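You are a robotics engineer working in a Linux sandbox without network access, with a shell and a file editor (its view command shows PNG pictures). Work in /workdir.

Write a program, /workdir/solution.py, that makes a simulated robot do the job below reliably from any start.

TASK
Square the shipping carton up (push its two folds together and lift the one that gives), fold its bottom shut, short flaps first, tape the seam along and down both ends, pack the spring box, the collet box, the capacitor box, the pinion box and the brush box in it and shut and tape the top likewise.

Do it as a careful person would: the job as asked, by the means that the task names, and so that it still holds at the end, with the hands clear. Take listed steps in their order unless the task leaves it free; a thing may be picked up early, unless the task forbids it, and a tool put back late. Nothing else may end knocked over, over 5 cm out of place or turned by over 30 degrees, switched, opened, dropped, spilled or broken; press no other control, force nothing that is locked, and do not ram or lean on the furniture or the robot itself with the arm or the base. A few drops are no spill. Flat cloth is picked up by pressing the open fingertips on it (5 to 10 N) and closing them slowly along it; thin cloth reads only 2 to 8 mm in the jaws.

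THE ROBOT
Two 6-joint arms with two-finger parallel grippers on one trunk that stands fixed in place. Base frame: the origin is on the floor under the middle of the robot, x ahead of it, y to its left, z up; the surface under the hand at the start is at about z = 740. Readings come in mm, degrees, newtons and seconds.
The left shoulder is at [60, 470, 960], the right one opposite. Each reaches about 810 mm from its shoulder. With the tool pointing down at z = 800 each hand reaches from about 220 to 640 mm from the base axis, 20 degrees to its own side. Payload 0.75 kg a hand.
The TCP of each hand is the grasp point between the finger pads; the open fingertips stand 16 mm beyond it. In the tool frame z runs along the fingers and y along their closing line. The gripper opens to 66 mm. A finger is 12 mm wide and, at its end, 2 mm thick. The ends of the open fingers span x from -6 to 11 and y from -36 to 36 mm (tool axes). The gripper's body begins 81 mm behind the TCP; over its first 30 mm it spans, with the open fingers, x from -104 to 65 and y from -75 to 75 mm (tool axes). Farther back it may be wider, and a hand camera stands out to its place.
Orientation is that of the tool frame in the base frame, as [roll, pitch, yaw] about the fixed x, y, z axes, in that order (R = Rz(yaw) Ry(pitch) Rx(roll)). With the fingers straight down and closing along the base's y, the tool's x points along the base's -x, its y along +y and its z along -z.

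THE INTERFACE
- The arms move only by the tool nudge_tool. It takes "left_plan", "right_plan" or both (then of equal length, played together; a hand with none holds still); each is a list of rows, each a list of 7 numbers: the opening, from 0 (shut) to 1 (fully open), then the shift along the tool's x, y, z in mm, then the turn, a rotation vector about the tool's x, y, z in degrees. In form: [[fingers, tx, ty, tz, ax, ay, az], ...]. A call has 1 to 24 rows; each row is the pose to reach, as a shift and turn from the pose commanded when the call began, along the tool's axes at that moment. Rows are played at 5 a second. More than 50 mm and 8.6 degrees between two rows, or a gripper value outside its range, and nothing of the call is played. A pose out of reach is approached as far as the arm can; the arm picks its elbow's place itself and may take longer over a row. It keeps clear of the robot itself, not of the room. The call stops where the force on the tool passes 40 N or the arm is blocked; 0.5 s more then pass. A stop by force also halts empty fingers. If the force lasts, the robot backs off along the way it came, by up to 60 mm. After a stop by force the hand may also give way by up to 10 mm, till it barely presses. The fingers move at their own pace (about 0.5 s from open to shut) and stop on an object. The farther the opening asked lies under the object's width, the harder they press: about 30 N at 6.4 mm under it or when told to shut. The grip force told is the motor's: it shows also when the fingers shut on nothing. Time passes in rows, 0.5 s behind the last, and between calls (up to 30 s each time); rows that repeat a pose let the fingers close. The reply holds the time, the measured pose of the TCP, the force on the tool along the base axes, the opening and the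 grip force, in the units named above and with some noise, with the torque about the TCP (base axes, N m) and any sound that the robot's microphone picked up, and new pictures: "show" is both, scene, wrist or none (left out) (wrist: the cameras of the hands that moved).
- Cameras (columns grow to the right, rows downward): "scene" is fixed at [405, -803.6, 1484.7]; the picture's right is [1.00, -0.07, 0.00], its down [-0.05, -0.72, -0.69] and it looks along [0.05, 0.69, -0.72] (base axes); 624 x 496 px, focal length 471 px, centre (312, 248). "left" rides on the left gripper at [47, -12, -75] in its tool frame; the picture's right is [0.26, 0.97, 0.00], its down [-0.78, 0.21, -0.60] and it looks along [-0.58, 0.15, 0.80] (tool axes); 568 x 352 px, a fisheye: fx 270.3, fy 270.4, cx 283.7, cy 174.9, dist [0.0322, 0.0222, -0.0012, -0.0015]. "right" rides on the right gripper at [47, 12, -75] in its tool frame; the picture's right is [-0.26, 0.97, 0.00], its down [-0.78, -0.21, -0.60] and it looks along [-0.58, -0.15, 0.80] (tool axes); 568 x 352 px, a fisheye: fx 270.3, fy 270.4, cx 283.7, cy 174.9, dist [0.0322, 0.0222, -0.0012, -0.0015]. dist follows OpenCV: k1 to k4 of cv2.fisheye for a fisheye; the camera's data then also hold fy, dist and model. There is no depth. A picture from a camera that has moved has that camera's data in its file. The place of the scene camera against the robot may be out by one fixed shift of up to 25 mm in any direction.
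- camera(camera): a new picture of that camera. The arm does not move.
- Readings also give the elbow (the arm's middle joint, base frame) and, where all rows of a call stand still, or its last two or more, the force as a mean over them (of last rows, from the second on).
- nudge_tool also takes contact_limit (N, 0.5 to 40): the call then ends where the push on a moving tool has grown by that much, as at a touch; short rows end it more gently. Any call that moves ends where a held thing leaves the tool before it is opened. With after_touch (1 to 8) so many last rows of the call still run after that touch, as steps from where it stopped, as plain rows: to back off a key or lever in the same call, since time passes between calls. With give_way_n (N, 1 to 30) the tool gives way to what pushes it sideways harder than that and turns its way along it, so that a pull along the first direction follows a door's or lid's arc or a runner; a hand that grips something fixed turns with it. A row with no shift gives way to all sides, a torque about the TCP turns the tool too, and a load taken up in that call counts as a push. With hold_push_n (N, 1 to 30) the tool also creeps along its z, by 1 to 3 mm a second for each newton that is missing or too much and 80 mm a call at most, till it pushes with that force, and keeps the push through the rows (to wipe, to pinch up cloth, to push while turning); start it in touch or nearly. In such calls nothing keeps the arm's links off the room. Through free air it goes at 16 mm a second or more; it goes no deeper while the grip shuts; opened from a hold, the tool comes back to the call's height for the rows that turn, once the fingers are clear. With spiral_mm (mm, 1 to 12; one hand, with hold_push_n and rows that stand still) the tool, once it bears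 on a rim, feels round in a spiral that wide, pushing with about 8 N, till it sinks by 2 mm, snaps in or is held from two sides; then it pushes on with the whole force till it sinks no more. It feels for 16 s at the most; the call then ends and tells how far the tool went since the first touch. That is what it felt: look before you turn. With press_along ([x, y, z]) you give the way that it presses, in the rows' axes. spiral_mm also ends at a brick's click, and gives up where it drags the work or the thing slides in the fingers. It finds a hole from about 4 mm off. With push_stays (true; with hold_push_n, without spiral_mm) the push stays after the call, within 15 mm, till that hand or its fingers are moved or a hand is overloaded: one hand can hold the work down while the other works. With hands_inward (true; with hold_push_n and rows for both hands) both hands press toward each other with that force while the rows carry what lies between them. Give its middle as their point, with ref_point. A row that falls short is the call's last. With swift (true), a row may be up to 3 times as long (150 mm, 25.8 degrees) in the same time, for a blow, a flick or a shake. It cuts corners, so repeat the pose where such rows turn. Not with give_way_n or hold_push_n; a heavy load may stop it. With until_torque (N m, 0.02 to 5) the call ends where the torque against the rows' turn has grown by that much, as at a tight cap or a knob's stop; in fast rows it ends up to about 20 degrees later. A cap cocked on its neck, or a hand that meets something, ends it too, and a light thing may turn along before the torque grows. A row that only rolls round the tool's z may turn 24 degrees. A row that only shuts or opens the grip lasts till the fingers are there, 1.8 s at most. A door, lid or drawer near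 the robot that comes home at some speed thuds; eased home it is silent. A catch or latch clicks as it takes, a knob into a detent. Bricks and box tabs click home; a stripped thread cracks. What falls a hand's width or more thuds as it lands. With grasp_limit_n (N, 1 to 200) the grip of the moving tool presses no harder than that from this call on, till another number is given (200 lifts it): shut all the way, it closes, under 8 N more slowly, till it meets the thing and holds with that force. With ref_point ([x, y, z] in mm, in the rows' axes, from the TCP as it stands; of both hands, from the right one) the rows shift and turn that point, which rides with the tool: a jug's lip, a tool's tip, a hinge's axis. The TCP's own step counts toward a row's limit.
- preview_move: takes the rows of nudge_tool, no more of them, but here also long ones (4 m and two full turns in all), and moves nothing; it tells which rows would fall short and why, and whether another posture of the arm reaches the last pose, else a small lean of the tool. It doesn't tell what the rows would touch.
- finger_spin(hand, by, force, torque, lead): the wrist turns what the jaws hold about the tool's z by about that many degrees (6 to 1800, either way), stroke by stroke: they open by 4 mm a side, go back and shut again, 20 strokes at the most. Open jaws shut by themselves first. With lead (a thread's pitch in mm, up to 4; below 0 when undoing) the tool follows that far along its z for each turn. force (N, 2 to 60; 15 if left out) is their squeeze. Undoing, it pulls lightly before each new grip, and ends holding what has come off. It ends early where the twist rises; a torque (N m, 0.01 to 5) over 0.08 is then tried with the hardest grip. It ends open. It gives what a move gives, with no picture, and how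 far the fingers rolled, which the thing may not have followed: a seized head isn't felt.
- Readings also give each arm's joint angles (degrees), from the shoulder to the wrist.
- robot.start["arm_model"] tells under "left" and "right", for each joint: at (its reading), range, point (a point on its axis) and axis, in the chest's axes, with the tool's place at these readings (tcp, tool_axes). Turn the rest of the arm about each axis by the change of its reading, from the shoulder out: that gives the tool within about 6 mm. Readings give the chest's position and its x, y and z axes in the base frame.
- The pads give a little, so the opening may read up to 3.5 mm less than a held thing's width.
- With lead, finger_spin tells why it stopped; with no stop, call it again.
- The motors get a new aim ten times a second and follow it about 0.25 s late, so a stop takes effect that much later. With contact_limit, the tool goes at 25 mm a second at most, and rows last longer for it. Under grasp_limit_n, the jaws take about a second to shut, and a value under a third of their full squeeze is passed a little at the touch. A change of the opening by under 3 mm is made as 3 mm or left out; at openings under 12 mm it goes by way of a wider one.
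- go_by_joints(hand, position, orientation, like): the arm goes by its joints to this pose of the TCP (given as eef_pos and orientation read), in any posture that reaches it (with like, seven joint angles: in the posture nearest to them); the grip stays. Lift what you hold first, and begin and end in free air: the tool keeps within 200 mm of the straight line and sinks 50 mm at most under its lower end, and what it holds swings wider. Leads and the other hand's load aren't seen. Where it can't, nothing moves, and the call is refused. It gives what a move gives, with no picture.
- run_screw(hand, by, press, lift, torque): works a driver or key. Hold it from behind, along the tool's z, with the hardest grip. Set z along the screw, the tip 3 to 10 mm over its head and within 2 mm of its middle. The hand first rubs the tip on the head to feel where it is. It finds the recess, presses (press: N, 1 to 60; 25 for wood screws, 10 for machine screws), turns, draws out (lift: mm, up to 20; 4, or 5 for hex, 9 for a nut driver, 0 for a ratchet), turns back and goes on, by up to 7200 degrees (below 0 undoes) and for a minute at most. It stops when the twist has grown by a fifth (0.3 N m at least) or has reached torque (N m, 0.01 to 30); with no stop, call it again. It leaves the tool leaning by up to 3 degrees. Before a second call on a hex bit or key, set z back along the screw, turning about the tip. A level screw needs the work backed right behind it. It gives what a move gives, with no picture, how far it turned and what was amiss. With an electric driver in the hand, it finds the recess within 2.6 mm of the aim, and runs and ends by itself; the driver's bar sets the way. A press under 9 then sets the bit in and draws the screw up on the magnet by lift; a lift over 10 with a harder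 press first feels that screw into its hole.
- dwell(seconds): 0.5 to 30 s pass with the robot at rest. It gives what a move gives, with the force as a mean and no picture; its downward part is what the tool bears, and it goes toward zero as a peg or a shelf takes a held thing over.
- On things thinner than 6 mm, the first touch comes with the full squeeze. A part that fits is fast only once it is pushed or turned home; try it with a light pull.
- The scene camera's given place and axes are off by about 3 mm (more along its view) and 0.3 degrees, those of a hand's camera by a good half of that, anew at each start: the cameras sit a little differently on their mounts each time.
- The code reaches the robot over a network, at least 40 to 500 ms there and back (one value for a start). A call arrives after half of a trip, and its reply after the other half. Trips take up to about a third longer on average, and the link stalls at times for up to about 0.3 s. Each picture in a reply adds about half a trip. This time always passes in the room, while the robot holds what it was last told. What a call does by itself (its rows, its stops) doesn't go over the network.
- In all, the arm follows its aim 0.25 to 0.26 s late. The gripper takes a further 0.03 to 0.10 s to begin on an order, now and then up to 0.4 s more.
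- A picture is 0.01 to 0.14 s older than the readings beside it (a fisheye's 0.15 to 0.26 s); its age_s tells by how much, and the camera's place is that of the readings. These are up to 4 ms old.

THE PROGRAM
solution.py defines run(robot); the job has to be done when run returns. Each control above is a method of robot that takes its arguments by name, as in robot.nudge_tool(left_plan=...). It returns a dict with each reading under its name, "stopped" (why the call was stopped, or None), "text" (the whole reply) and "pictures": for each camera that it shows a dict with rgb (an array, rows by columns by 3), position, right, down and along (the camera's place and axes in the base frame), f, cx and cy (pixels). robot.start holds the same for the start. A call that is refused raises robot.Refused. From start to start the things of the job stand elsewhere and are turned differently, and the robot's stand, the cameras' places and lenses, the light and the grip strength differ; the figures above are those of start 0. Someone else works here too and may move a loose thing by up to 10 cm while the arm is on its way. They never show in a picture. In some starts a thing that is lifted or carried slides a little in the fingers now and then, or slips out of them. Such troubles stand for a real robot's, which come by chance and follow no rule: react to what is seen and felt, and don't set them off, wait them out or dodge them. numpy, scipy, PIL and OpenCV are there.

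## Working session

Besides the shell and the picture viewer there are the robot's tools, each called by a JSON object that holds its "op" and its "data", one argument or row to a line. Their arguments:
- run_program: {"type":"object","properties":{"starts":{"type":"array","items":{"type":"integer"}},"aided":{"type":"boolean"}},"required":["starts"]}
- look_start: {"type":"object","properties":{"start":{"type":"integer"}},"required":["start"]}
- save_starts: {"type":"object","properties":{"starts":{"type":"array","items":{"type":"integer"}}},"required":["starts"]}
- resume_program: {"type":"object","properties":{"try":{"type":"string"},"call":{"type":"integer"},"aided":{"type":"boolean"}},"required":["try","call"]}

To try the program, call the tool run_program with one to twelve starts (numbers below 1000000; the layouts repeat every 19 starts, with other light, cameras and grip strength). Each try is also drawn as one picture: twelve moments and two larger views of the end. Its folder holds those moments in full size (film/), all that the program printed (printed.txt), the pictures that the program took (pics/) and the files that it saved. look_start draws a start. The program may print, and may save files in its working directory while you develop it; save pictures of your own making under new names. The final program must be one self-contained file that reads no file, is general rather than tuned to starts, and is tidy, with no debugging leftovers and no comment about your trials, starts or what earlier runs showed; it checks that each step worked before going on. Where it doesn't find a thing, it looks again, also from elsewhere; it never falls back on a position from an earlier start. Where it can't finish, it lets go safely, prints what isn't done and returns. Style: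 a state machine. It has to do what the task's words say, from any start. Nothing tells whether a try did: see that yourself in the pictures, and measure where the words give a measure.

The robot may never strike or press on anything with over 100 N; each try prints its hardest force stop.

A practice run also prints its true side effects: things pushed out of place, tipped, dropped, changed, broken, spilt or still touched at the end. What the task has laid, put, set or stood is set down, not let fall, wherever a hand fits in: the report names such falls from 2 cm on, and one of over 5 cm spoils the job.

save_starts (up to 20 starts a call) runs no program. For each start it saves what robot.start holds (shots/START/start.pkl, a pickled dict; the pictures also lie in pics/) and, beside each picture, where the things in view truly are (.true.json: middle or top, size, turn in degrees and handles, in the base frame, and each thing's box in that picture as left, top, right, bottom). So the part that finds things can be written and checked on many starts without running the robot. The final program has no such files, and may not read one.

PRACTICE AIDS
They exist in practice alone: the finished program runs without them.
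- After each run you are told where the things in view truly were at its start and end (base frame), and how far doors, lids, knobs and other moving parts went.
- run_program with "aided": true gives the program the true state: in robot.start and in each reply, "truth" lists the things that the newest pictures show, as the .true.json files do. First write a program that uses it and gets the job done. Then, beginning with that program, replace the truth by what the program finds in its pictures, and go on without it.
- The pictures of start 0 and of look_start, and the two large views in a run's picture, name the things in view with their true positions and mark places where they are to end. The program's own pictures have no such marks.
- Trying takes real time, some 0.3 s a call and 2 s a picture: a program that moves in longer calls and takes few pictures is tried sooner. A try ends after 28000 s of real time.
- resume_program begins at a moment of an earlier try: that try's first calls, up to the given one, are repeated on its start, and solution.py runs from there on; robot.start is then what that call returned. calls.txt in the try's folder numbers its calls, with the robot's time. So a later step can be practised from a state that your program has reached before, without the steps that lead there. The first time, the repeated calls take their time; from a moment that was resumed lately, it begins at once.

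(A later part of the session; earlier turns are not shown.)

```bash
cd /workdir; cat src/40_job.py
```

```text
# ---------------------------------------------------------------- the job

def pinch(flap, along, height, lean, facing):
    """The hand that takes a flap by its faces, leaning in the flap's plane."""
    return flap @ Pose(np.array([along, 0, height]), axes(-Z * cos(lean) - X * sin(lean), facing * X))


def leaning(place, toward, lean, front=-Z):
    """The hand whose wrist leans from the vertical toward a level direction, with its camera toward `front`."""
    return Pose(place, axes(-Z * cos(lean) - toward * sin(lean), front))


class Job:
    WORK, WORK_YAW = np.array([445.0, -160.0]), -45.0
    PARKED = np.array([-25, -45, 120, 0, 85, 0.0])

    def __init__(self, robot):
        self.rig = Rig(robot)
        self.left, self.right = self.rig.arms
        self.sides = {self.left: -1, self.right: 1}
        self.eyes = Eyes(self.rig)
        self.carton = self.gun = self.gun_home = self.gun_hold = None
        self.boxes = {}
        self.rig.obstacles = self.obstacles

    def obstacles(self):
        return (self.carton.blocks() if self.carton else []) + self.clutter()

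    def clutter(self):
        """The table and the loose things on it."""
        blocks = [Block(upright([600, 0, TABLE - 50], 0), np.array([400.0, 900, 50]))]
        blocks += [Block(pose, np.array(BOXES[name]) / 2) for name, pose in self.boxes.items()]
        if self.gun is not None and self.gun_hold is None:
            blocks += [Block(self.gun @ part.pose, part.half) for part in (Gun.HANDLE, Gun.HEAD)]
        return blocks

    def park(self, *arms):
        for arm in arms:
            self.rig.travel(arm, self.PARKED, grip=1.0)

    def look(self, expected=None):
        self.carton = self.eyes.carton(expected or self.carton)
        return self.carton

    def at_work(self, carton, yaw=None, taped=0):
        """The carton standing at the work place."""
        height = Carton.ON_BOTTOM if self.taped or taped else Carton.ON_FLAPS
        return carton.moved(upright([*self.WORK, TABLE + height], self.WORK_YAW if yaw is None else yaw))

    taped = 0

    # ---- states

    def survey(self):
        self.park(*self.rig.arms)
        self.look()
        self.gun = self.gun_home = self.eyes.gun()
        self.boxes = self.eyes.boxes()
        return self.clear

    # ---- the boxes

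    SLOTS = {"collet": (-50, 33, 11), "capacitor": (50, 33, 11), "spring": (-68, -34, 19), "pinion": (0, -33, -10),
             "brush": (69, -34, 19)}

    def box_grip(self, name, quarter, lean, skew=0):
        """The hand's pose in a box's frame; the wrist leans away from the camera's side."""
        place = np.array([-min(max(lean - 5, 0), 10) * (quarter % 2 == 0), 0, BOXES[name][2] / 2 - 13])
        return Pose(np.zeros(3), turn(Z, 90 * quarter + skew)) @ Pose(place, axes(X * sin(lean) - Z * cos(lean), X))

    def box_grips(self, name, packing):
        """The grips that fit a box, the plainer ones first; to pack it, the hand has to lean clear of the short flaps."""
        quarters = [q for q in (0, 2, 1, 3) if BOXES[name][1 - q % 2] <= (BOXES[name][1] if packing else 56)]
        leans = self.SLOTS[name][2:] if packing else (0, 12, -12, 24, -24, 35, -35)
        return sorted(itertools.product(quarters, leans, (0, 12, -12)),
                      key=lambda g: abs(g[1]) + 2 * abs(g[2]) + 3 * BOXES[name][1 - g[0] % 2])

    def rate_grip(self, arm, name, box, grip, carton):
        """How easily a hand takes a box that lies so, or sets it down there."""
        hand = box @ self.box_grip(name, *grip)
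        if arm.slack(hand) < 0:
            return -99.0
        others = [Block(pose, np.array(BOXES[other]) / 2) for other, pose in self.boxes.items() if other != name]
        spread = min(BOXES[name][1 - grip[0] % 2] + 24, 66) / 2
        fingers = hand.at([[x * (6 + 0.4 * back), y * (spread + 3 + 0.3 * back), -back]
                           for x in (-1, 0, 1) for y in (-1, 1) for back in (0, 15, 30, 60)])
        room = min(gap(block, fingers).min() for block in others + carton.blocks())
        return min(3 * room, arm.ease([hand + 70 * Z, hand], self.clutter() + carton.blocks())[0], 12)

    def best_grip(self, arm, name, box, carton, packing=False):
        best = -99.0, None
        for grip in self.box_grips(name, packing):
            best = max(best, (self.rate_grip(arm, name, box, grip, carton), grip), key=lambda pair: pair[0])
            if best[0] >= 12:
                break
        return best

    def pick(self, arm, name, grip):
        """Takes a box off the table; gives the hand's pose in the box's frame."""
        rig, width = self.rig, BOXES[name][1 - grip[0] % 2]
        hand = self.boxes[name] @ self.box_grip(name, *grip)
        rig.begin(arm, {0: [hand + 75 * Z, hand]}, min((width + 24) / 66, 1))
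        self.boxes[name] = self.eyes.box(name, arm, self.boxes[name])
        hand = self.boxes[name] @ self.box_grip(name, *grip)
        rig.move({arm: hand + 28 * Z})
        rig.settle([arm])
        rig.move({arm: hand}, step=10)
        rig.jaws({arm: 0.0})
        self.note(("picked", name, grip))
        hold = self.box_grip(name, *grip[:2])
        del self.boxes[name]
        arm.cargo = np.array([[*hold.inverse().p, 42]])
        rig.move({arm: hand + 80 * Z}, step=15)
        return hold

    def set_down(self, arm, name, hand, height):
        """Lowers the held box from a height till it stands, and lets go."""
        rig = self.rig
        rig.move({arm: hand + 22 * Z}, step=18)
        rig.settle([arm])
        rig.move({arm: Goal(hand, push=-2 * Z)}, step=6)
        self.note(("down", name))
        rig.jaws({arm: (arm.opening + 11) / 66}, 3)
        arm.cargo = np.zeros((0, 4))
        rig.move({arm: hand + height * Z}, step=18)

    def shift_box(self, name, places, wanted=lambda box: True):
        """Moves a box to the first of the places where it is free and wanted, by whichever arm can."""
        size = np.array(BOXES[name])
        others = [Block(pose, np.array(BOXES[other]) / 2) for other, pose in self.boxes.items() if other != name]
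        places = [np.r_[place, TABLE + size[2] / 2] for place in places]
        places = [place for place in places if min(gap(block, place) for block in others + self.carton.blocks()) > norm(size[:2]) / 2 + 12]
        for arm in self.rig.arms:
            rating, grip = self.best_grip(arm, name, self.boxes[name], self.carton)
            for place, yaw in itertools.product(places if rating > 0 else [], range(0, 360, 20)):
                box = upright(place, yaw)
                if self.rate_grip(arm, name, box, grip[:2], self.carton) > 6 and wanted(box):
                    hand = box @ self.pick(arm, name, grip)
                    self.rig.begin(arm, {0: [hand + 80 * Z, hand]})
                    self.set_down(arm, name, hand, 70)
                    self.boxes[name] = box
                    self.boxes[name] = self.eyes.box(name, arm, box)
                    self.park(arm)
                    return True
        return False

    def in_the_way(self, name, box):
        """Whether a box lies where the carton or a hand needs room, or could not be fetched later."""
        flat, open_carton = self.carton, self.at_work(self.carton, taped=1).bent([Carton.LEFT, Carton.RIGHT], -55.0)._replace(shear=90.0)
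        fold = upright(flat.corner(-1, -1), flat.yaw)
        zones = [Block(upright([*self.WORK, TABLE], -55), np.array([185.0, 125, 60])), Block(fold, np.array([85.0, 45, 60])),
                 Block(upright(flat.pose.p, flat.yaw), np.array([195.0, 150, 60]))]
        outline = box.at(np.array([[1, 1, 0], [1, -1, 0], [-1, 1, 0], [-1, -1, 0]]) * BOXES[name] / 2)
        return min(gap(zone, outline).min() for zone in zones) < 0 or self.best_grip(self.left, name, box, open_carton)[0] < 3

    def clear(self):
        """Moves the boxes that are in the way to the left."""
        grid = sorted(itertools.product(range(350, 561, 30), range(-30, 331, 30)), key=lambda p: norm(np.subtract(p, [420, 250])))
        for name in sorted(self.boxes, key=lambda n: -self.boxes[n].p[1]):
            if self.in_the_way(name, self.boxes[name]):
                if not (self.shift_box(name, grid, lambda box: not self.in_the_way(name, box))
                        or self.shift_box(name, grid, lambda box: self.best_grip(self.left, name, box, self.carton)[0] > 6)):
                    raise Setback(f"the {name} box cannot be moved out of the way")
                return self.clear
        return self.open_up

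    def pack(self):
        """Packs one box with the right hand, or has the left one pass a box to it."""
        rig, arm, relay = self.rig, self.right, self.WORK + [-75, 215]
        if not self.boxes:
            self.park(arm)
            return self.crease_short

        names = sorted(self.boxes, key=lambda n: norm(self.boxes[n].p[:2] - relay))
        for name in names:
            rating, grip = self.best_grip(arm, name, self.boxes[name], self.carton, True)
            if rating > 3:
                break
        else:
            name = names[0]
            places = sorted((relay + step for step in itertools.product((0, 15, 30), range(-30, 61, 15))), key=lambda p: norm(p - relay))
            self.park(arm)
            if not self.shift_box(name, places, lambda box: self.best_grip(arm, name, box, self.carton, True)[0] > 9):
                raise Setback(f"the {name} box cannot be passed to the right hand")
            return self.pack
        hold = self.pick(arm, name, grip)
        along, across, _ = self.SLOTS[name]

        def hand(facing):
            floor = -Carton.ON_BOTTOM + Carton.BOARD * (1 + (abs(along) > 0))
            place = np.array([along, across, floor + BOXES[name][2] / 2 + 3])
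            return self.carton.pose @ Pose(place, turn(X, 7 * np.sign(across)) @ turn(Z, facing - 90 * grip[0])) @ hold

        facings = [0, 180] if along == 0 else [0 if along > 0 else 180]
        facing = rig.begin(arm, {f: [hand(f) + 190 * Z, hand(f)] for f in facings})
        self.look()
        rig.move({arm: hand(facing) + 180 * Z})
        rig.settle([arm])
        self.set_down(arm, name, hand(facing), 180)
        return self.pack

    def open_up(self):
        """Pushes the flat carton's folds together and lifts the right one till the short walls stand."""
        rig, left, right = self.rig, self.left, self.right
        carton = self.look()
        along, _, front = carton.pose.R.T
        openings = {left: 3.0, right: 14.0}

        def nail(arm, place, lean=30):
            outward = self.sides[arm] * along
            return leaning(place + (openings[arm] / 2 + 2) * (outward * cos(lean) - Z * sin(lean)), outward, lean, front)

        def on_table(arm, place):
            return nail(arm, np.r_[place[:2], TABLE + (openings[arm] + 4) * sin(30)])

        spots = {arm: on_table(arm, carton.corner(side, side) + 14 * side * along) for arm, side in self.sides.items()}
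        for arm, spot in spots.items():
            rig.begin(arm, {0: [spot + 70 * Z, spot]}, openings[arm] / 66)
        rig.move({arm: spot + 20 * Z for arm, spot in spots.items()})
        rig.settle(rig.arms)
        rig.move({arm: Goal(spot - 3 * Z, push=-3 * Z) for arm, spot in spots.items()}, step=8)
        stop, level = left.pose, right.pose.p[2] - spots[right].p[2]
        hinge = carton.corner(1, -1) + along * (along @ (stop.p - spots[left].p) - 12)
        hinge[2] = TABLE + Carton.BOARD + level

        def arc(angle, radius, force, lean=30):
            place = hinge + radius * (along * cos(angle) + Z * sin(angle)) + 3 * (along * sin(angle) - Z * cos(angle)) * (angle > 30)
            return Goal(nail(right, place, lean), push=-force * along)

        def held(force):
            return Goal(stop, push=0.8 * force * along - 6 * Z)

        rig.move({left: held(6), right: arc(2, 150, 7)._replace(push=-7 * along - Z)}, step=8)
        rig.move({left: [held(8), held(20)], right: [arc(11, 150, 8), arc(11, 150, 19)]}, step=8)
        self.note("pushed")
        rig.move({left: [held(12), held(8), held(5)], right: [arc(20, 148, 12), arc(30, 146, 8), arc(45, 142, 5)]}, step=8)
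        self.note("45")
        steps = [(60, 138, 3, 35), (75, 135, 3, 45), (88, 135, 3, 52)]
        rig.move({left: held(4), right: [arc(*step) for step in steps]}, step=10)
        self.note("88")
        rig.wait(8)
        rig.move({left: held(1), right: [arc(angle, 138, 0, 40) for angle in (70, 50, 30, 20)]}, step=12)
        rig.move({left: stop + 90 * Z - 25 * along, right: [arc(20, 185, 0, 40), arc(45, 230, 0, 35)]}, step=20)
        self.park(left, right)
        self.look(carton._replace(shear=34.0, pose=carton.pose + 38 * Z - 12 * along))
        return self.stand_up

    def stand_up(self):
        """Takes the lying carton by its upper bottom flap and stands it on its top flaps."""
        carton = self.carton
        self.carry(carton, self.at_work(carton, -58))
        self.look(self.at_work(carton, -58)._replace(shear=35.0))
        return self.square_up

    def carry(self, carton, target):
        """Moves the carton by a long flap to where the target stands."""
        rig, arm, lying = self.rig, self.right, carton.pose.R[2, 2] < 0.5
        taken = Carton.LEFT if lying else Carton.RIGHT
        flap = carton.flap(taken)
        ways = {}
        for dip, lean, along, facing in itertools.product((25, 35, 45) if lying else (0,), (0, -20, 20, -40),
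                                                          (-55,) if lying else (0, -45, 45), (1, -1)):
            hold = pinch(flap, along, 35, lean, facing).turned(flap.R[:, 0], -dip) - 0.3 * dip * Z
            goal = pinch(target.flap(taken), along, 35, lean, facing)
            height = goal.p[2] + (65 if lying else 20)
            ways[dip, lean, along, facing] = [hold.back(80), hold, hold + (height - hold.p[2]) * Z, goal + (height - goal.p[2]) * Z,
                                              goal, goal.back(75)]
        choice = rig.begin(arm, ways, 1.0)
        self.note(choice)
        _, hold, raised, above, goal, after = ways[choice]
        rig.move({arm: hold}, step=15)
        self.note("around")
        rig.move({arm: Goal(hold + 2.2 * choice[0] * Z, 0.0)}, step=18)
        rig.jaws({arm: 0.0}, 2)
        self.note("pinched")
        rig.move({arm: [raised, above, goal + 8 * Z]}, step=18, sweep=5)
        self.note("carried")
        rig.move({arm: Goal(goal, push=-3 * Z)}, step=5)
        rig.jaws({arm: 0.5})
        rig.move({arm: after}, step=20)
        self.carton = target
        self.park(arm)

    def square_up(self):
        """Shears the standing carton by its long flaps far past square, so that it springs back to square."""
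        rig, carton = self.rig, self.carton
        flaps = {self.left: Carton.RIGHT, self.right: Carton.LEFT}
        leans = {self.left: (38, 44, 50), self.right: (15, 8, 0)}
        along = Carton.LENGTH / 2 - np.clip(32 / np.tan(np.radians(min(carton.shear, 80))), 52, 78)
        square = self.at_work(carton).bent(range(4), 0.0)._replace(shear=88.0)
< truncated lines 293-372 >
... 0.0)
        rig.move({arm: finger(arm, 8, 56, 0, 42) for arm in flaps})
        rig.settle(rig.arms, 3)
        steps = [(50, 60, 5, 42), (80, 56, 7, 40), (95, 56, 8, 36), (110, 56, 9, 33), (125, 56, 11, 30), (137, 56, 13, 28)]
        rig.move({arm: [finger(arm, *step) for step in steps] for arm in flaps}, step=10)
        self.note("deep")
        rig.wait(15)
        rig.move({arm: [finger(arm, 60, 52, 0, 38), finger(arm, 0, 130, 0, 42)] for arm in flaps}, step=14)
        self.carton = carton.bent(flaps.values(), 84.0)._replace(shear=90.0)
        self.park(*rig.arms)
        self.look()
        return self.fold_long

    def long_finger(self, arm, bend, radius, force, slant, face=1):
        """A shut hand that pushes at the outer (face 1) or inner (-1) face of the long flap on its side."""
        carton, side = self.carton, -self.sides[arm]
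        flap = carton.flap(Carton.LEFT if side > 0 else Carton.RIGHT, bend)
        along, across, _ = carton.pose.R.T
        lengthwise, outward = slant
        tool = -unit(Z + along * np.tan(np.radians(lengthwise)) + side * across * np.tan(np.radians(outward)))
        place, normal = flap.at([0, 2 * face, radius]) - 25 * along, face * flap.R[:, 1]
        if face > 0:
            overlap = Carton.FLAP - radius
            if bend < 0:
                place, normal = flap.at([0, 2, Carton.FLAP]) - overlap * Z - 25 * along, side * across
            flank = 6 * side * across - along * max(overlap, 0) * np.tan(np.radians(lengthwise + 20 * np.sign(lengthwise)))
            place = place + flank * np.clip(1 - bend / 45, 0, 1)
        return Goal(Pose(place, axes(tool, -side * along)), 0.0, -force * normal)

    SLANTS = {"left": [(-40, 20), (-45, 15), (-35, 25), (-50, 15)], "right": [(25, 25), (15, 30), (35, 20)]}

    def fold_long(self):
        """Pushes both long flaps down; they spring back to a gable."""
        rig, carton = self.rig, self.carton
        starts = {self.left: min(carton.bends[Carton.LEFT], -1), self.right: min(carton.bends[Carton.RIGHT], -1)}

        def beside(arm, slant):
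            return self.long_finger(arm, starts[arm], 55, 0, slant).pose - 22 * self.sides[arm] * carton.pose.R[:, 1]

        slants = {arm: rig.begin(arm, {slant: [beside(arm, slant) + 75 * Z, beside(arm, slant), self.long_finger(arm, 90, 55, 0, slant).pose]
                                       for slant in self.SLANTS[arm.name]}, 0.0) for arm in starts}
        self.note(list(slants.values()))
        rig.move({arm: beside(arm, slants[arm]) for arm in starts})
        rig.settle(rig.arms, 3)
        if min(starts.values()) < -15:
            rig.move({arm: [self.long_finger(arm, bend, 55, force, slants[arm]) for bend, force in zip(np.linspace(start, 0, 4), (1, 3, 3.5, 4))]
                      for arm, start in starts.items()}, step=6)
            self.note("upright")
            rig.wait(6)
        for bends in ((0, 30), (45, 90)):
            rig.move({arm: [self.long_finger(arm, bend, 55, np.interp(bend, [0, 90], [2, 9]), slants[arm])
                            for bend in np.linspace(*bends, 4)] for arm in starts}, step=8)
            self.note(bends)
        rig.wait(12)
        rig.move({arm: [self.long_finger(arm, bend, radius, 0, slants[arm]) for bend, radius in ((65, 55), (35, 58), (10, 120))]
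                  for arm in starts}, step=12)
        self.carton = carton.bent([Carton.LEFT, Carton.RIGHT], 53.0)
        self.park(*rig.arms)
        self.look()
        return self.take_gun

    def gun_grip(self, slope):
        """The hand's pose in the gun's frame."""
        return Pose(np.array([-50.0, -17, -10]), axes(X * cos(slope) - Z * sin(slope), X))

    def hold_gun(self, hold):
        """Notes how the hand lies in the gun's frame, or that it has let go."""
        arm, self.gun_hold = self.right, hold
        if hold is None:
            arm.load, arm.contact, arm.cargo = None, np.zeros(3), np.zeros((0, 4))
        else:
            arm.load, arm.contact = (Gun.WEIGHT, hold.local([20, 0, 0])), hold.local(Gun.ROLLER)
            arm.cargo = np.column_stack([hold.local(Gun.BALLS[:, :3]), Gun.BALLS[:, 3]])

    def take_gun(self):
        rig, arm = self.rig, self.right
        self.gun = self.eyes.gun()
        hold = self.gun @ self.gun_grip(72)
        rig.begin(arm, {0: [hold.back(100), hold, hold + 190 * Z]}, 1.0)
        rig.move({arm: hold.back(50)})
        rig.settle([arm])
        rig.move({arm: hold}, step=12)
        rig.settle([arm])
        rig.jaws({arm: 0.0}, 5)
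        self.note("gripped")
        self.hold_gun(self.gun_grip(33))
        rig.move({arm: hold + 190 * Z}, step=10)
        self.hold_gun(self.eyes.gun_hold(self.gun_hold))
        return self.tape

    def roller(self, place, lean, push=NO_PUSH):
        """The goal that brings the gun's roller to a place in the lid's frame."""
        lid = self.carton.lid
        attitude = lid.R @ axes(-Y, X * sin(lean) - Z * cos(lean))
        gun = Pose(lid.at(place + self.seam_shift) - attitude @ Gun.ROLLER, attitude)
        return Goal(gun @ self.gun_hold, 0.0, lid.R @ push)

    def land(self, place, normal, lean, force):
        """Sets the roller on a face with a force, and notes where the face is felt."""
        rig, arm = self.rig, self.right
        rig.move({arm: self.roller(place + 20 * normal, lean)}, step=12)
        rig.settle([arm])
        rig.move({arm: self.roller(place + 3 * normal, lean)}, step=5)
        for _ in range(4):
            rig.move({arm: self.roller(place, lean, -force * normal)}, step=5)
            short = (arm.pose.at(arm.contact) - arm.target.at(arm.contact)) @ self.carton.lid.R @ normal
            self.seam_shift += short * normal
            if abs(short) < 2.5:
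                return

    def stroke(self, start, end, normal, lean, overrun=0):
        """Rolls tape on between two places on a face; where the tape is not heard to run, it tries beside that."""
        rig, arm = self.rig, self.right
        places = np.linspace(start, end, int(norm(np.subtract(end, start)) / 40) + 2) + Gun.ROLLER_RADIUS * normal
        onward, done, middle = unit(places[1] - places[0]), 0, self.seam_shift[1]
        self.seam_shift = middle * Y
        for aside, force in ((0, 7), (0, 11), (14, 9), (-14, 9), (26, 9), (-26, 9)):
            self.seam_shift[1], done = middle + aside, max(done - 1, 0)
            self.land(places[done], normal, lean, force)
            self.note("pressed")
            for place in places[done + 1:]:
                rips = rig.rips
                rig.move({arm: self.roller(place, lean, onward - force * normal)}, step=5)
                self.note("rolled")
                if rig.rips == rips:
                    break
                done += 1
            else:
                place = place + overrun * onward
                rig.move({arm: self.roller(place, lean, onward - force * normal)}, step=5)
                self.note("overrun")
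            rig.move({arm: self.roller(place + 20 * normal, lean)}, step=8)
            if done == len(places) - 1:
                return
        raise Setback("the tape does not take")

    def tape(self):
        rig, left, right, lid = self.rig, self.left, self.right, self.carton.lid
        end, self.seam_shift = Carton.LENGTH / 2 + Carton.BOARD, np.zeros(3)
        way = [self.roller(*goal) for goal in (([end + 40, 0, 75], 8), ([end + 30, 0, -55], 8), ([0, 0, 12], 12),
                                               ([-end, 0, 12], 12), ([-end - 30, 0, -55], 55))]
        rig.begin(right, {0: [goal.pose for goal in way]})
        self.hold_gun(self.eyes.gun_hold(self.gun_hold))
        press = leaning(lid.at([-65, 0, 0]), lid.R @ heading(150), 45)
        rig.begin(left, {0: [press + 95 * Z, press]}, 1.0)
        rig.move({left: [press + 55 * Z, Goal(press + 35 * Z, push=-7 * Z), Goal(press, push=-20 * Z)]}, step=8)
        self.note("held")
        self.stroke([end, 0, -55], [end, 0, -18], X, 8, overrun=24)
        rig.move({right: self.roller([end + 25, 0, 32], 10)}, step=12)
        self.stroke([end - 10, 0, 0], [5, 0, 0], Z, 12)
        aside = leaning(lid.at([-10, 58, 0]), lid.R @ heading(135), 45)
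        rig.move({left: [Goal(press + 25 * Z), Goal(aside + 25 * Z, 0.0), Goal(aside, push=-16 * Z)]}, step=12)
        self.note("aside")
        self.stroke([20, 0, 0], [18 - end, 0, 0], Z, 12, overrun=20)
        rig.move({right: self.roller([-end - 38, 0, 32], 55)}, step=12, sweep=4)
        self.stroke([-end, 0, -8], [-end, 0, -38], -X, 55, overrun=12)
        self.land(np.array([-end - Gun.ROLLER_RADIUS, 0, -20]), -X, 55, 7)
        rig.move({right: self.roller([-end - Gun.ROLLER_RADIUS, 0, 15], 55, 7 * X)}, step=5)
        self.note("corner")
        rig.move({right: [self.roller([-end - 50, 0, 25], 50), self.roller([-end - 90, 0, 60], 30)]}, step=12)
        self.note("cut")
        rig.move({left: aside + 100 * Z})
        self.carton = self.carton.bent([Carton.LEFT, Carton.RIGHT], 90.0)
        self.taped += 1
        self.park(left)
        return self.put_gun

    def put_gun(self):
        rig, arm = self.rig, self.right
        down = self.gun_home @ self.gun_grip(72)
        rig.begin(arm, {0: [down + 190 * Z, down]})
        self.hold_gun(self.eyes.gun_hold(self.gun_hold))
        rig.move({arm: down + 3 * Z}, step=8)
        self.note("down")
        self.hold_gun(None)
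        rig.move({arm: down}, step=5)
        rig.jaws({arm: 0.8})
        rig.move({arm: down.back(110)}, step=15)
        self.gun = self.gun_home
        self.park(arm)
        self.gun = self.eyes.gun()
        self.note((self.gun_home.inverse() @ self.gun).p.round().tolist() + [round(self.gun_home.angle_to(self.gun))])
        self.look()
        return self.swing if self.taped == 1 else None

    def shove(self, target):
        """Slides the shut carton over the table, caged at two opposite corners between open fingers."""
        rig, carton = self.rig, self.carton

        def hand(arm, stage, choice, away=0.0):
            side, (lean, facing) = self.sides[arm], choice
            outward = side * stage.pose.R @ heading(-45)
            place = stage.corner(side, -side) + (away - 23) * outward + 12 * Z
            return Goal(leaning(place, outward, lean, facing * Z), 1.0, -2.5 * outward * (away == 0))

        stages = [(carton, 22), (carton, 0), (target, 0), (target, 25)]
        choices = list(itertools.product((40, 32, 25, 48), (-1, 1)))
        chosen = {arm: rig.begin(arm, {c: [hand(arm, carton, c, 22).pose + 70 * Z] + [hand(arm, s, c, away).pose for s, away in stages]
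                                       for c in choices}, 1.0, self.clutter(), enough=15) for arm in rig.arms}
        self.note(list(chosen.values()))
        for stage, away in stages:
            rig.move({arm: hand(arm, stage, chosen[arm], away) for arm in rig.arms}, step=8, sweep=3)
            self.note(away)
        rig.move({arm: arm.target + 80 * Z for arm in rig.arms})
        self.carton = target
        self.park(*rig.arms)
        self.look()

    def swing(self):
        self.shove(self.carton.moved(upright([self.WORK[0], self.WORK[1] + 20, self.carton.pose.p[2]], -70)))
        return self.turn_over

    def turn_over(self):
        """Squeezes the carton's ends between both hands and lays it on its side, the open flaps toward the robot."""
        rig, carton, pivot = self.rig, self.carton, np.array([0, -25.0, 2])
        lying = carton.pose @ Pose(np.zeros(3), turn(X, -90))
        lying = lying + (TABLE + Carton.WIDTH / 2 + Carton.BOARD - lying.p[2]) * Z + 20 * carton.pose.R[:, 1]
        start, end = carton.pose.at(pivot), lying.at(pivot)
        stages = [(start, 0), (start + 45 * Z, 0), (start + 45 * Z, 45), (end + 30 * Z, 90), (end + 2 * Z, 90)]

        def hand(arm, stage, choice, away=0.0):
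            """Fingertips grip a wall only while they stand nearly square to it."""
            (place, roll), (dip, swing, facing) = stage, choice
            outward = self.sides[arm] * carton.pose.R[:, 0]
            pose = leaning(place + (Carton.LENGTH / 2 + Carton.BOARD + 1 + away) * outward, turn(Z, -swing) @ outward, 90 - dip)
            return pose.rolled(facing + self.sides[arm] * roll)

        def way(arm, choice):
            touch = hand(arm, stages[0], choice, 22)
            return [touch + 100 * Z, touch] + [hand(arm, stage, choice) for stage in stages]

        def goals(stages, force, away=0.0):
            return {arm: [Goal(hand(arm, stage, chosen[arm], away), push=-force * side * carton.pose.R[:, 0]) for stage in stages]
                    for arm, side in self.sides.items()}

        choices = [(*slant, facing) for slant in ((8, 0), (8, 8), (13, 0), (13, 8)) for facing in range(-180, 180, 45)]
        chosen = {arm: rig.begin(arm, {c: way(arm, c) for c in choices}, 0.0, self.clutter(), enough=15) for arm in rig.arms}
        self.note(list(chosen.values()))
        rig.move(goals(stages[:1], 0, 22))
        rig.settle(rig.arms)
        rig.move(goals(stages[:1], 0), step=6)
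        rig.move(goals(stages[:1], 11), step=6)
        self.note("squeezed")
        for stage in stages[1:]:
            rig.move(goals([stage], 11), step=10, sweep=5)
            self.note(stage[1:])
        rig.move(goals(stages[-1:], 0, 25), step=6)
        rig.move({arm: arm.target + 120 * Z for arm in rig.arms})
        self.carton = Carton(lying @ Pose(np.zeros(3), turn(X, 180)), 180 - carton.shear, (0.0,) * 4 + (90.0,) * 4)
        self.park(*rig.arms)
        self.look()
        return self.place

    def splay(self):
        """Spreads the long flaps so that a hand fits in."""
        rig, carton = self.rig, self.carton
        slants = {}
        for arm in rig.arms:
            slants[arm] = rig.begin(arm, {slant: [self.long_finger(arm, 15, 55, 0, slant, -1).pose + 70 * Z,
                                                  self.long_finger(arm, -98, 55, 0, slant, -1).pose]
                                          for slant in {"left": [(-38, 0), (-45, 0)], "right": [(30, 5), (20, 5)]}[arm.name]}, 0.0)
        rig.move({arm: self.long_finger(arm, 15, 55, 0, slants[arm], -1) for arm in rig.arms})
        rig.settle(rig.arms, 3)
        for bends in ((0, -40), (-55, -98)):
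            rig.move({arm: [self.long_finger(arm, bend, 55, np.interp(-bend, [0, 90], [2, 7]), slants[arm], -1)
                            for bend in np.linspace(*bends, 4)] for arm in rig.arms}, step=8)
            self.note(bends)
        rig.wait(12)
        rig.move({arm: [self.long_finger(arm, bend, radius, 0, slants[arm], -1) for bend, radius in ((-60, 55), (-30, 58), (-10, 130))]
                  for arm in rig.arms}, step=12)
        self.carton = carton.bent([Carton.LEFT, Carton.RIGHT], -58.0)
        self.park(*rig.arms)
        self.look()
        return self.pack

    def note(self, what):
        pass


def run(robot):
    state = Job(robot).survey
    while state:
        state = state()
```

```bash
cd /workdir; ls src; cat src/00*.py; cat dev/harness.py dev/build.py dev/exp.py
```

```text
10_geometry.py
15_things.py
20_arms.py
30_vision.py
40_job.py
import pickle, sys, time
np.set_printoptions(suppress=True, precision=1, linewidth=200)
class Counted:
    def __init__(s, robot, n=0): s._r, s.n, s.start, s.Refused, s.last, s.heard = robot, n, robot.start, robot.Refused, robot.start, []
    def __getattr__(s, name):
        if name.startswith('__'): raise AttributeError(name)
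        def f(**kw):
            s.n += 1
            rep = getattr(s._r, name)(**kw)
            if 'left_eef_pos' in rep: s.last = rep
            for l in rep['text'].split('\n'):
                if 'heard' in l: s.heard.append(l.replace('heard: ', ''))
                if 'out of reach' in l or 'would meet' in l: print('!!', s.n, l[:160])
            if rep.get('stopped'): print('!! STOP', s.n, rep['stopped'][:160])
            return rep
        return f
def true_carton(T, expected):
    g = lambda n: T.get('shipping carton' + n)
    def fit(shear):
        c = Carton(Pose(np.zeros(3), np.eye(3)), shear, (0.0,) * 8); A, B = [], []
        for i, n in enumerate([' right', ' back', ' left', ' front']):
            w = g(n + ' wall' if i < 3 else '')
            if w: A.append(c.wall(i).p); B.append(w['centre'])
            for j, e in enumerate([' bottom flap', ' top flap']):
                if g(n + e):
                    f = c.flap(i + 4 * j); A += [f.p, f.at([60, 0, 0])]; B += [g(n + e)['pivot'], np.array(g(n + e)['pivot']) + 60 * np.array(g(n + e)['axis'])]
        A, B = np.array(A), np.array(B); R = Rotation.align_vectors(B - B.mean(0), A - A.mean(0))[0].as_matrix(); p = B.mean(0) - R @ A.mean(0)
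        return np.abs(A @ R.T + p - B).mean(), R, p
    lw = g(' left wall') or g(' right wall')
    shear = lw['now'] if lw else optimize.minimize_scalar(lambda a: fit(a)[0], bounds=(1, 140)).x
    err, R, p = fit(shear)
    if err > 2: print('TRUTH FIT', err)
    names = [' right', ' back', ' left', ' front']; ends = [' bottom flap', ' top flap']
    if R[2, 2] < -0.7 or R[2, 2] < 0.5 and expected and R[:, 2] @ expected.pose.R[:, 2] < -0.5:
        R = R @ turn(X, 180); shear = 180 - shear; names = [' right', ' front', ' left', ' back']; ends = ends[::-1]
    old = expected.bends if expected else (0.0,) * 8
    return Carton(Pose(p, R), shear, tuple(g(n + e)['now'] if g(n + e) else old[4 * j + i] for j, e in enumerate(ends) for i, n in enumerate(names)))
def show(c):
    tilt = np.degrees(np.arccos(np.clip(abs(c.pose.R[2]).max(), 0, 1)))
    return f"C{c.pose.p.round().astype(int)} y{c.yaw:.0f} t{tilt:.0f} w{c.shear:.0f} b" + '/'.join(f'{b:.0f}' for b in c.bends[:4])
class TrueEyes:
    def __init__(s, rig):
        s.rig, s.T = rig, {}
        s.add(rig.robot.start)
    def add(s, rep):
        s.T = {k: v for k, v in s.T.items() if 'carton' not in k}
        s.T.update({t['name']: t for t in rep.get('truth', [])})
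    def see(s, cam='scene'): s.add(s.rig.call('camera', camera=cam)); return s.T
    def carton(s, expected):
        s.add(s.rig.robot.last); at = expected.pose.p if expected else np.array([440., -200, 750])
        if not s.T.get('shipping carton inside'): s.see()
        if sum('flap' in n for n in s.T) < 6:
            arm = s.rig.right if s.rig.right.load is None else s.rig.left
            s.rig.travel(arm, Pose(np.array([at[0] - 110, at[1] + (-60 if arm is s.rig.right else 160), 1040.]), axes(-Z, -X))); s.add(s.rig.robot.last)
            if sum('flap' in n for n in s.T) < 6: s.see()
        return true_carton(s.T, expected)
    def gun(s):
        s.T.pop('red tape gun', None); s.see()
        if 'red tape gun' not in s.T:
            s.rig.travel(s.rig.right, Pose(np.array([420, -500, 1000.]), axes(-Z, -X))); s.see('right')
        t = s.T['red tape gun']; return upright(t['centre'], t['yaw'])
    def boxes(s):
        s.see(); return {n: upright(s.T[n + ' box']['centre'], s.T[n + ' box']['yaw']) for n in BOXES if n + ' box' in s.T}
    def box(s, name, arm, guess):
        s.T.pop(name + ' box', None); s.add(s.rig.robot.last)
        if name + ' box' not in s.T: s.see(arm.name)
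        t = s.T[name + ' box']; return upright(t['centre'], azimuth(guess.R[:, 0]) + wrap(t['yaw'] - azimuth(guess.R[:, 0]), 90 if name == 'pinion' else 180))
    def gun_pose(s, guess):
        s.T.pop('red tape gun', None); s.add(s.rig.robot.last)
        if 'red tape gun' not in s.T: s.see('right')
        t = s.T['red tape gun']; c, h = np.array(t['centre']), np.array(t['handles'][0])
        a = axes(np.array([-94., -17, 0]), Y); b = axes(h - c, guess.R[:, 1])
        return Pose(c, b @ a.T)
    def gun_hold(s, guess):
        hand = s.rig.right.pose; hold = s.gun_pose(hand @ guess.inverse()).inverse() @ hand
        print('   hold', hold.p, 'z', hold.R[:, 2] * 100, 'slope %.0f' % azimuth([hold.R[0, 2], -hold.R[2, 2]]))
        return hold
if CFG.get('truth', '1') == '1': Eyes = TrueEyes
def record(job, what, cams=('scene', 'left', 'right')):
    rig = job.rig; pics = {}; T = {}
    for c in cams:
        rep = rig.call('camera', camera=c); p = dict(rep['pictures'][c]); p['rgb'] = cv2.imencode('.png', np.asarray(p['rgb'])[:, :, ::-1])[1].tobytes(); pics[c] = p
        T.update({t['name']: t for t in rep.get('truth', [])})
    last = {k: v for k, v in rig.robot.last.items() if k not in ('pictures', 'truth', 'text')}
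    T = {**{t['name']: t for t in rig.robot.last.get('truth', [])}, **T}
    plain = lambda v: None if v is None else [plain(u) if isinstance(u, Pose) else u for u in v]
    pickle.dump(dict(what=what, pics=pics, truth=T, last=last, expected=plain(job.carton), taped=job.taped, gun_hold=plain(job.gun_hold), aims=[a.aim for a in rig.arms]), open(f'rec_{rig.robot.n:04d}.pkl', 'wb'))
def note(job, what):
    rig = job.rig; out = f'#{rig.robot.n} {what} '
    out += ' '.join(f"{a.name[0]}{(a.pose.p - a.target.p).round().astype(int)}o{a.opening:.0f}" for a in rig.arms if np.abs(a.aim - job.PARKED).max() > 1 and a.name[0] in CFG.get('arms', 'lr'))
    if CFG.get('notes', '1') == '1':
        E = TrueEyes(rig); E.add(rig.robot.last)
        try: c = true_carton(E.T, job.carton); out += ' ' + show(c) * (show(c) != getattr(job, 'shown', '')); job.shown = show(c)
        except Exception as e: c = None
        if job.gun_hold is not None and c:
            g = c.lid.inverse() @ E.gun_pose(job.right.pose @ job.gun_hold.inverse())
            out += f" roller{g.at(Gun.ROLLER).round().astype(int)} lean{azimuth([-g.R[2, 0], g.R[0, 0]]):.0f}"
            h = (c.lid @ g).inverse() @ job.right.pose; out += f" hold{h.p.round().astype(int)} s{azimuth([h.R[0, 2], -h.R[2, 2]]):.0f}"
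        if isinstance(what, tuple) and what[1:2] and str(what[1]) + ' box' in E.T and c and what[0] == 'down':
            t = E.T[what[1] + ' box']; out += f" box{c.pose.local(t['centre']).round().astype(int)} y{wrap(t['yaw'] - c.yaw, 90):.0f} t{t.get('tilt')}"
    print(out, *[h[:40] for h in rig.robot.heard]); rig.robot.heard.clear()
Job.note = note
def save(job, name):
    rig = job.rig; robot, obs = rig.robot, rig.obstacles; rig.robot = rig.obstacles = None
    pickle.dump(job, open(f'ck_{robot.n:04d}_{name}.pkl', 'wb')); rig.robot, rig.obstacles = robot, obs
class Loader(pickle.Unpickler):
    def find_class(s, m, n): return globals()[n] if n in globals() and not m.startswith(('numpy', 'scipy', 'builtins')) else super().find_class(m, n)
def run(robot):
    import types
    m = sys.modules.get(Job.__module__)
    if m is None or getattr(m, 'Job', None) is not Job:
        m = sys.modules[Job.__module__] = types.ModuleType(Job.__module__); m.__dict__.update(globals())
    if 'resume' in CFG:
        _, n, name = CFG['resume'].split('/')[-1][:-4].split('_', 2)
        job = Loader(open(CFG['resume'], 'rb')).load(); job.rig.robot = Counted(robot, int(n)); job.rig.obstacles = job.obstacles
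        if job.gun is not None and job.gun.p[2] > 800: job.gun = job.gun_home
        for a in job.rig.arms: a.__dict__ = {**Arm(a.name, robot.start).__dict__, **a.__dict__}
        if CFG.get('at', '').startswith('exp'): return globals()[CFG['at']](job)
        state = getattr(job, CFG.get('at', name))
    else:
        job = Job(Counted(robot)); state = job.survey
        if CFG.get('at', '').startswith('exp'): return globals()[CFG['at']](job)
    while state:
        save(job, state.__name__)
        print(f"== #{job.rig.robot.n} t={job.rig.robot.last['clock']:.0f} {state.__name__}", show(job.carton) if job.carton else '')
        if state.__name__ == CFG.get('stop') and job.rig.robot.n > int(n if 'resume' in CFG else 0): break
        state = state()
"""build.py [final] | build.py dev [key=value ...]   keys: resume=RUN:STATE[#n] stop=STATE truth=0/1"""
import sys,glob,pickle,os
src=''.join(open(f).read() for f in sorted(glob.glob('/workdir/src/*.py')))
a=sys.argv[1:]
if a and a[0]=='dev':
    cfg=dict(x.split('=',1) for x in a[1:])
    if 'resume' in cfg:
        run,name=cfg['resume'].split(':'); run=glob.glob(f'/workdir/runs/{run}*')[0]
        fs=sorted(glob.glob(f'{run}/ck_*_{name}.pkl')) or sorted(glob.glob(f'{run}/ck_{name}_*.pkl'))
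        cfg['resume']=fs[int(cfg.get('nth',0))]; print('try',run[9:],'call',int(os.path.basename(cfg['resume']).split('_')[1]))
    src+='\n\nCFG = '+repr(cfg)+'\n'+open('/workdir/dev/harness.py').read()
    if cfg.get('at','').startswith('exp'): src+='\n'+open('/workdir/dev/exp.py').read()
open('/workdir/solution.py','w').write(src)
compile(src,'solution.py','exec')
def peering(place, target, roll=0.0):
    sight = unit(target - place)
    R = axes(sight, -unit(sight * [1, 1, 0])) @ turn(Z, roll) @ turn(Y, 22)
    return Pose(place + R @ [-47, 0, 91], R)
def exp(job):
    rig = job.rig; job.park(*rig.arms); job.look(); job.gun = job.eyes.gun(); job.park(rig.right); c = job.carton.pose.p
    record(job, 'flat', ('scene',))
    for arm, s in ((job.left, 1), (job.right, -1)):
        t = c + [0, 50, 0] * np.array(s > 0)
        for (x, y, z, roll) in ((400, 150, 1120, 0), (220, 200, 1080, 0), (300, 100, 1000, 50), (300, 100, 1000, -50), (480, 220, 1000, 0), (430, 60, 1050, 110), (430, 60, 1050, -110), (350, 30, 1050, 180), (330, 150, 950, 0), (400, 150, 1120, 0)):
            p = np.array([x, y if s > 0 else -y - 250, z], float); pose = peering(p, t, roll)
            try:
                rig.begin(arm, {0: [arm.within_reach(pose)]}, 1.0); record(job, 'flat', (arm.name,))
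            except Setback as e: print(arm.name, p, roll, e)
        job.park(arm)
```

```bash
cd /workdir; sed -n 280,380p src/40_job.py
```

```text
        rig.move({arm: Goal(goal, push=-3 * Z)}, step=5)
        rig.jaws({arm: 0.5})
        rig.move({arm: after}, step=20)
        self.carton = target
        self.park(arm)

    def square_up(self):
        """Shears the standing carton by its long flaps far past square, so that it springs back to square."""
        rig, carton = self.rig, self.carton
        flaps = {self.left: Carton.RIGHT, self.right: Carton.LEFT}
        leans = {self.left: (38, 44, 50), self.right: (15, 8, 0)}
        along = Carton.LENGTH / 2 - np.clip(32 / np.tan(np.radians(min(carton.shear, 80))), 52, 78)
        square = self.at_work(carton).bent(range(4), 0.0)._replace(shear=88.0)

        def sheared(shear, rise):
            other = square._replace(shear=float(shear))
            return other.moved(other.pose + square.wall(Carton.RIGHT).p - other.wall(Carton.RIGHT).p + rise * Z)

        def hand(arm, stage, lean, facing):
            return pinch(stage.flap(flaps[arm]), along, 45, lean, facing)

        def goals(stages, force=0.0):
            apart = [unit(hand(self.right, stage, 0, 1).p - hand(self.left, stage, 0, 1).p) for stage in stages]
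            return {arm: [Goal(hand(arm, stage, *choice), push=-force * self.sides[arm] * way) for stage, way in zip(stages, apart)]
                    for arm, choice in choices.items()}

        stages = [carton, carton.moved(carton.pose + 12 * Z)] + [sheared(shear, 15) for shear in (60, 90, 115, 139)]
        choices = {arm: rig.begin(arm, {c: [hand(arm, carton, *c) + 70 * Z] + [hand(arm, stage, *c) for stage in stages]
                                        for c in itertools.product(leans[arm], (1, -1))}, 0.55) for arm in flaps}
        self.note(list(choices.values()))
        rig.move(goals(stages[:1]), step=15)
        rig.settle(rig.arms)
        rig.jaws({arm: 0.0 for arm in flaps}, 5)
        self.note("pinched")
        rig.move(goals(stages[1:4], 2), step=10)
        self.note("90")
        rig.move(goals(stages[4:], 5), step=10)
        self.note("138")
        rig.wait(14)
        self.note("held")
        self.carton = square
        rig.move(goals([sheared(112, 15), sheared(88, 15), square]), step=12)
        self.note("down")
        rig.jaws({arm: 0.5 for arm in flaps})
        rig.move({arm: arm.target.back(35) + 50 * Z for arm in flaps}, step=15)
        self.park(*rig.arms)
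        self.look()
        return self.crease_short

    def place(self):
        self.carry(self.carton, self.at_work(self.carton))
        self.look()
        return self.splay if self.taped else self.crease_short

    def crease_short(self):
        """Bends each short flap inward by pinching it and rolling the hand about its crease."""
        rig, arm = self.rig, self.right
        for flap in (Carton.NEAR, Carton.FAR):
            carton = self.look()

            def hand(bend, along, lean, facing):
                return pinch(carton.flap(flap, bend), along, 40, lean, facing)

            start = carton.bends[flap]
            choices = itertools.product((0, -12, 12, -24, 24), (0, -8, 8, -16, 16), (1, -1))
            choice = rig.begin(arm, {c: [hand(start, *c).back(80), hand(start, *c), hand(55, *c)] for c in choices}, 0.7,
                               avoid=[carton.blocks()[4 + long] for long in (Carton.LEFT, Carton.RIGHT)])
            self.note(choice)
            rig.move({arm: hand(start, *choice)}, step=20)
            rig.jaws({arm: 0.0}, 5)
            rig.move({arm: [Goal(hand(bend, *choice), push=-10 * Z) for bend in np.linspace(start, 55, 5)]}, sweep=4)
            self.note("rolled")
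            rig.wait(8)
            rig.move({arm: [hand(55, *choice), hand(31, *choice)]}, sweep=4)
            rig.jaws({arm: 0.35}, 3)
            rig.move({arm: [hand(31, *choice).back(60), hand(31, *choice).back(60) + 50 * Z]}, step=20)
            self.carton = carton.bent([flap], 30.0)
        self.park(arm)
        self.look()
        return self.fold_short

    def fold_short(self):
        """Pushes both short flaps deep into the carton, so that they spring back to level."""
        rig, carton = self.rig, self.carton
        flaps = {self.left: Carton.NEAR, self.right: Carton.FAR}

        def finger(arm, bend, radius, force, lean):
            flap = carton.flap(flaps[arm], bend)
            outward = carton.wall(flaps[arm]).R[:, 1]
            return Goal(leaning(flap.at([0, 2, radius]), outward, lean), 0.0, -force * flap.R[:, 1])

        for arm in flaps:
            rig.begin(arm, {0: [finger(arm, -5, 110, 0, 42).pose, finger(arm, 137, 56, 0, 28).pose]}, 0.0)
        rig.move({arm: finger(arm, 8, 56, 0, 42) for arm in flaps})
        rig.settle(rig.arms, 3)
        steps = [(50, 60, 5, 42), (80, 56, 7, 40), (95, 56, 8, 36), (110, 56, 9, 33), (125, 56, 11, 30), (137, 56, 13, 28)]
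        rig.move({arm: [finger(arm, *step) for step in steps] for arm in flaps}, step=10)
        self.note("deep")
        rig.wait(15)
        rig.move({arm: [finger(arm, 60, 52, 0, 38), finger(arm, 0, 130, 0, 42)] for arm in flaps}, step=14)
        self.carton = carton.bent(flaps.values(), 84.0)._replace(shear=90.0)
```

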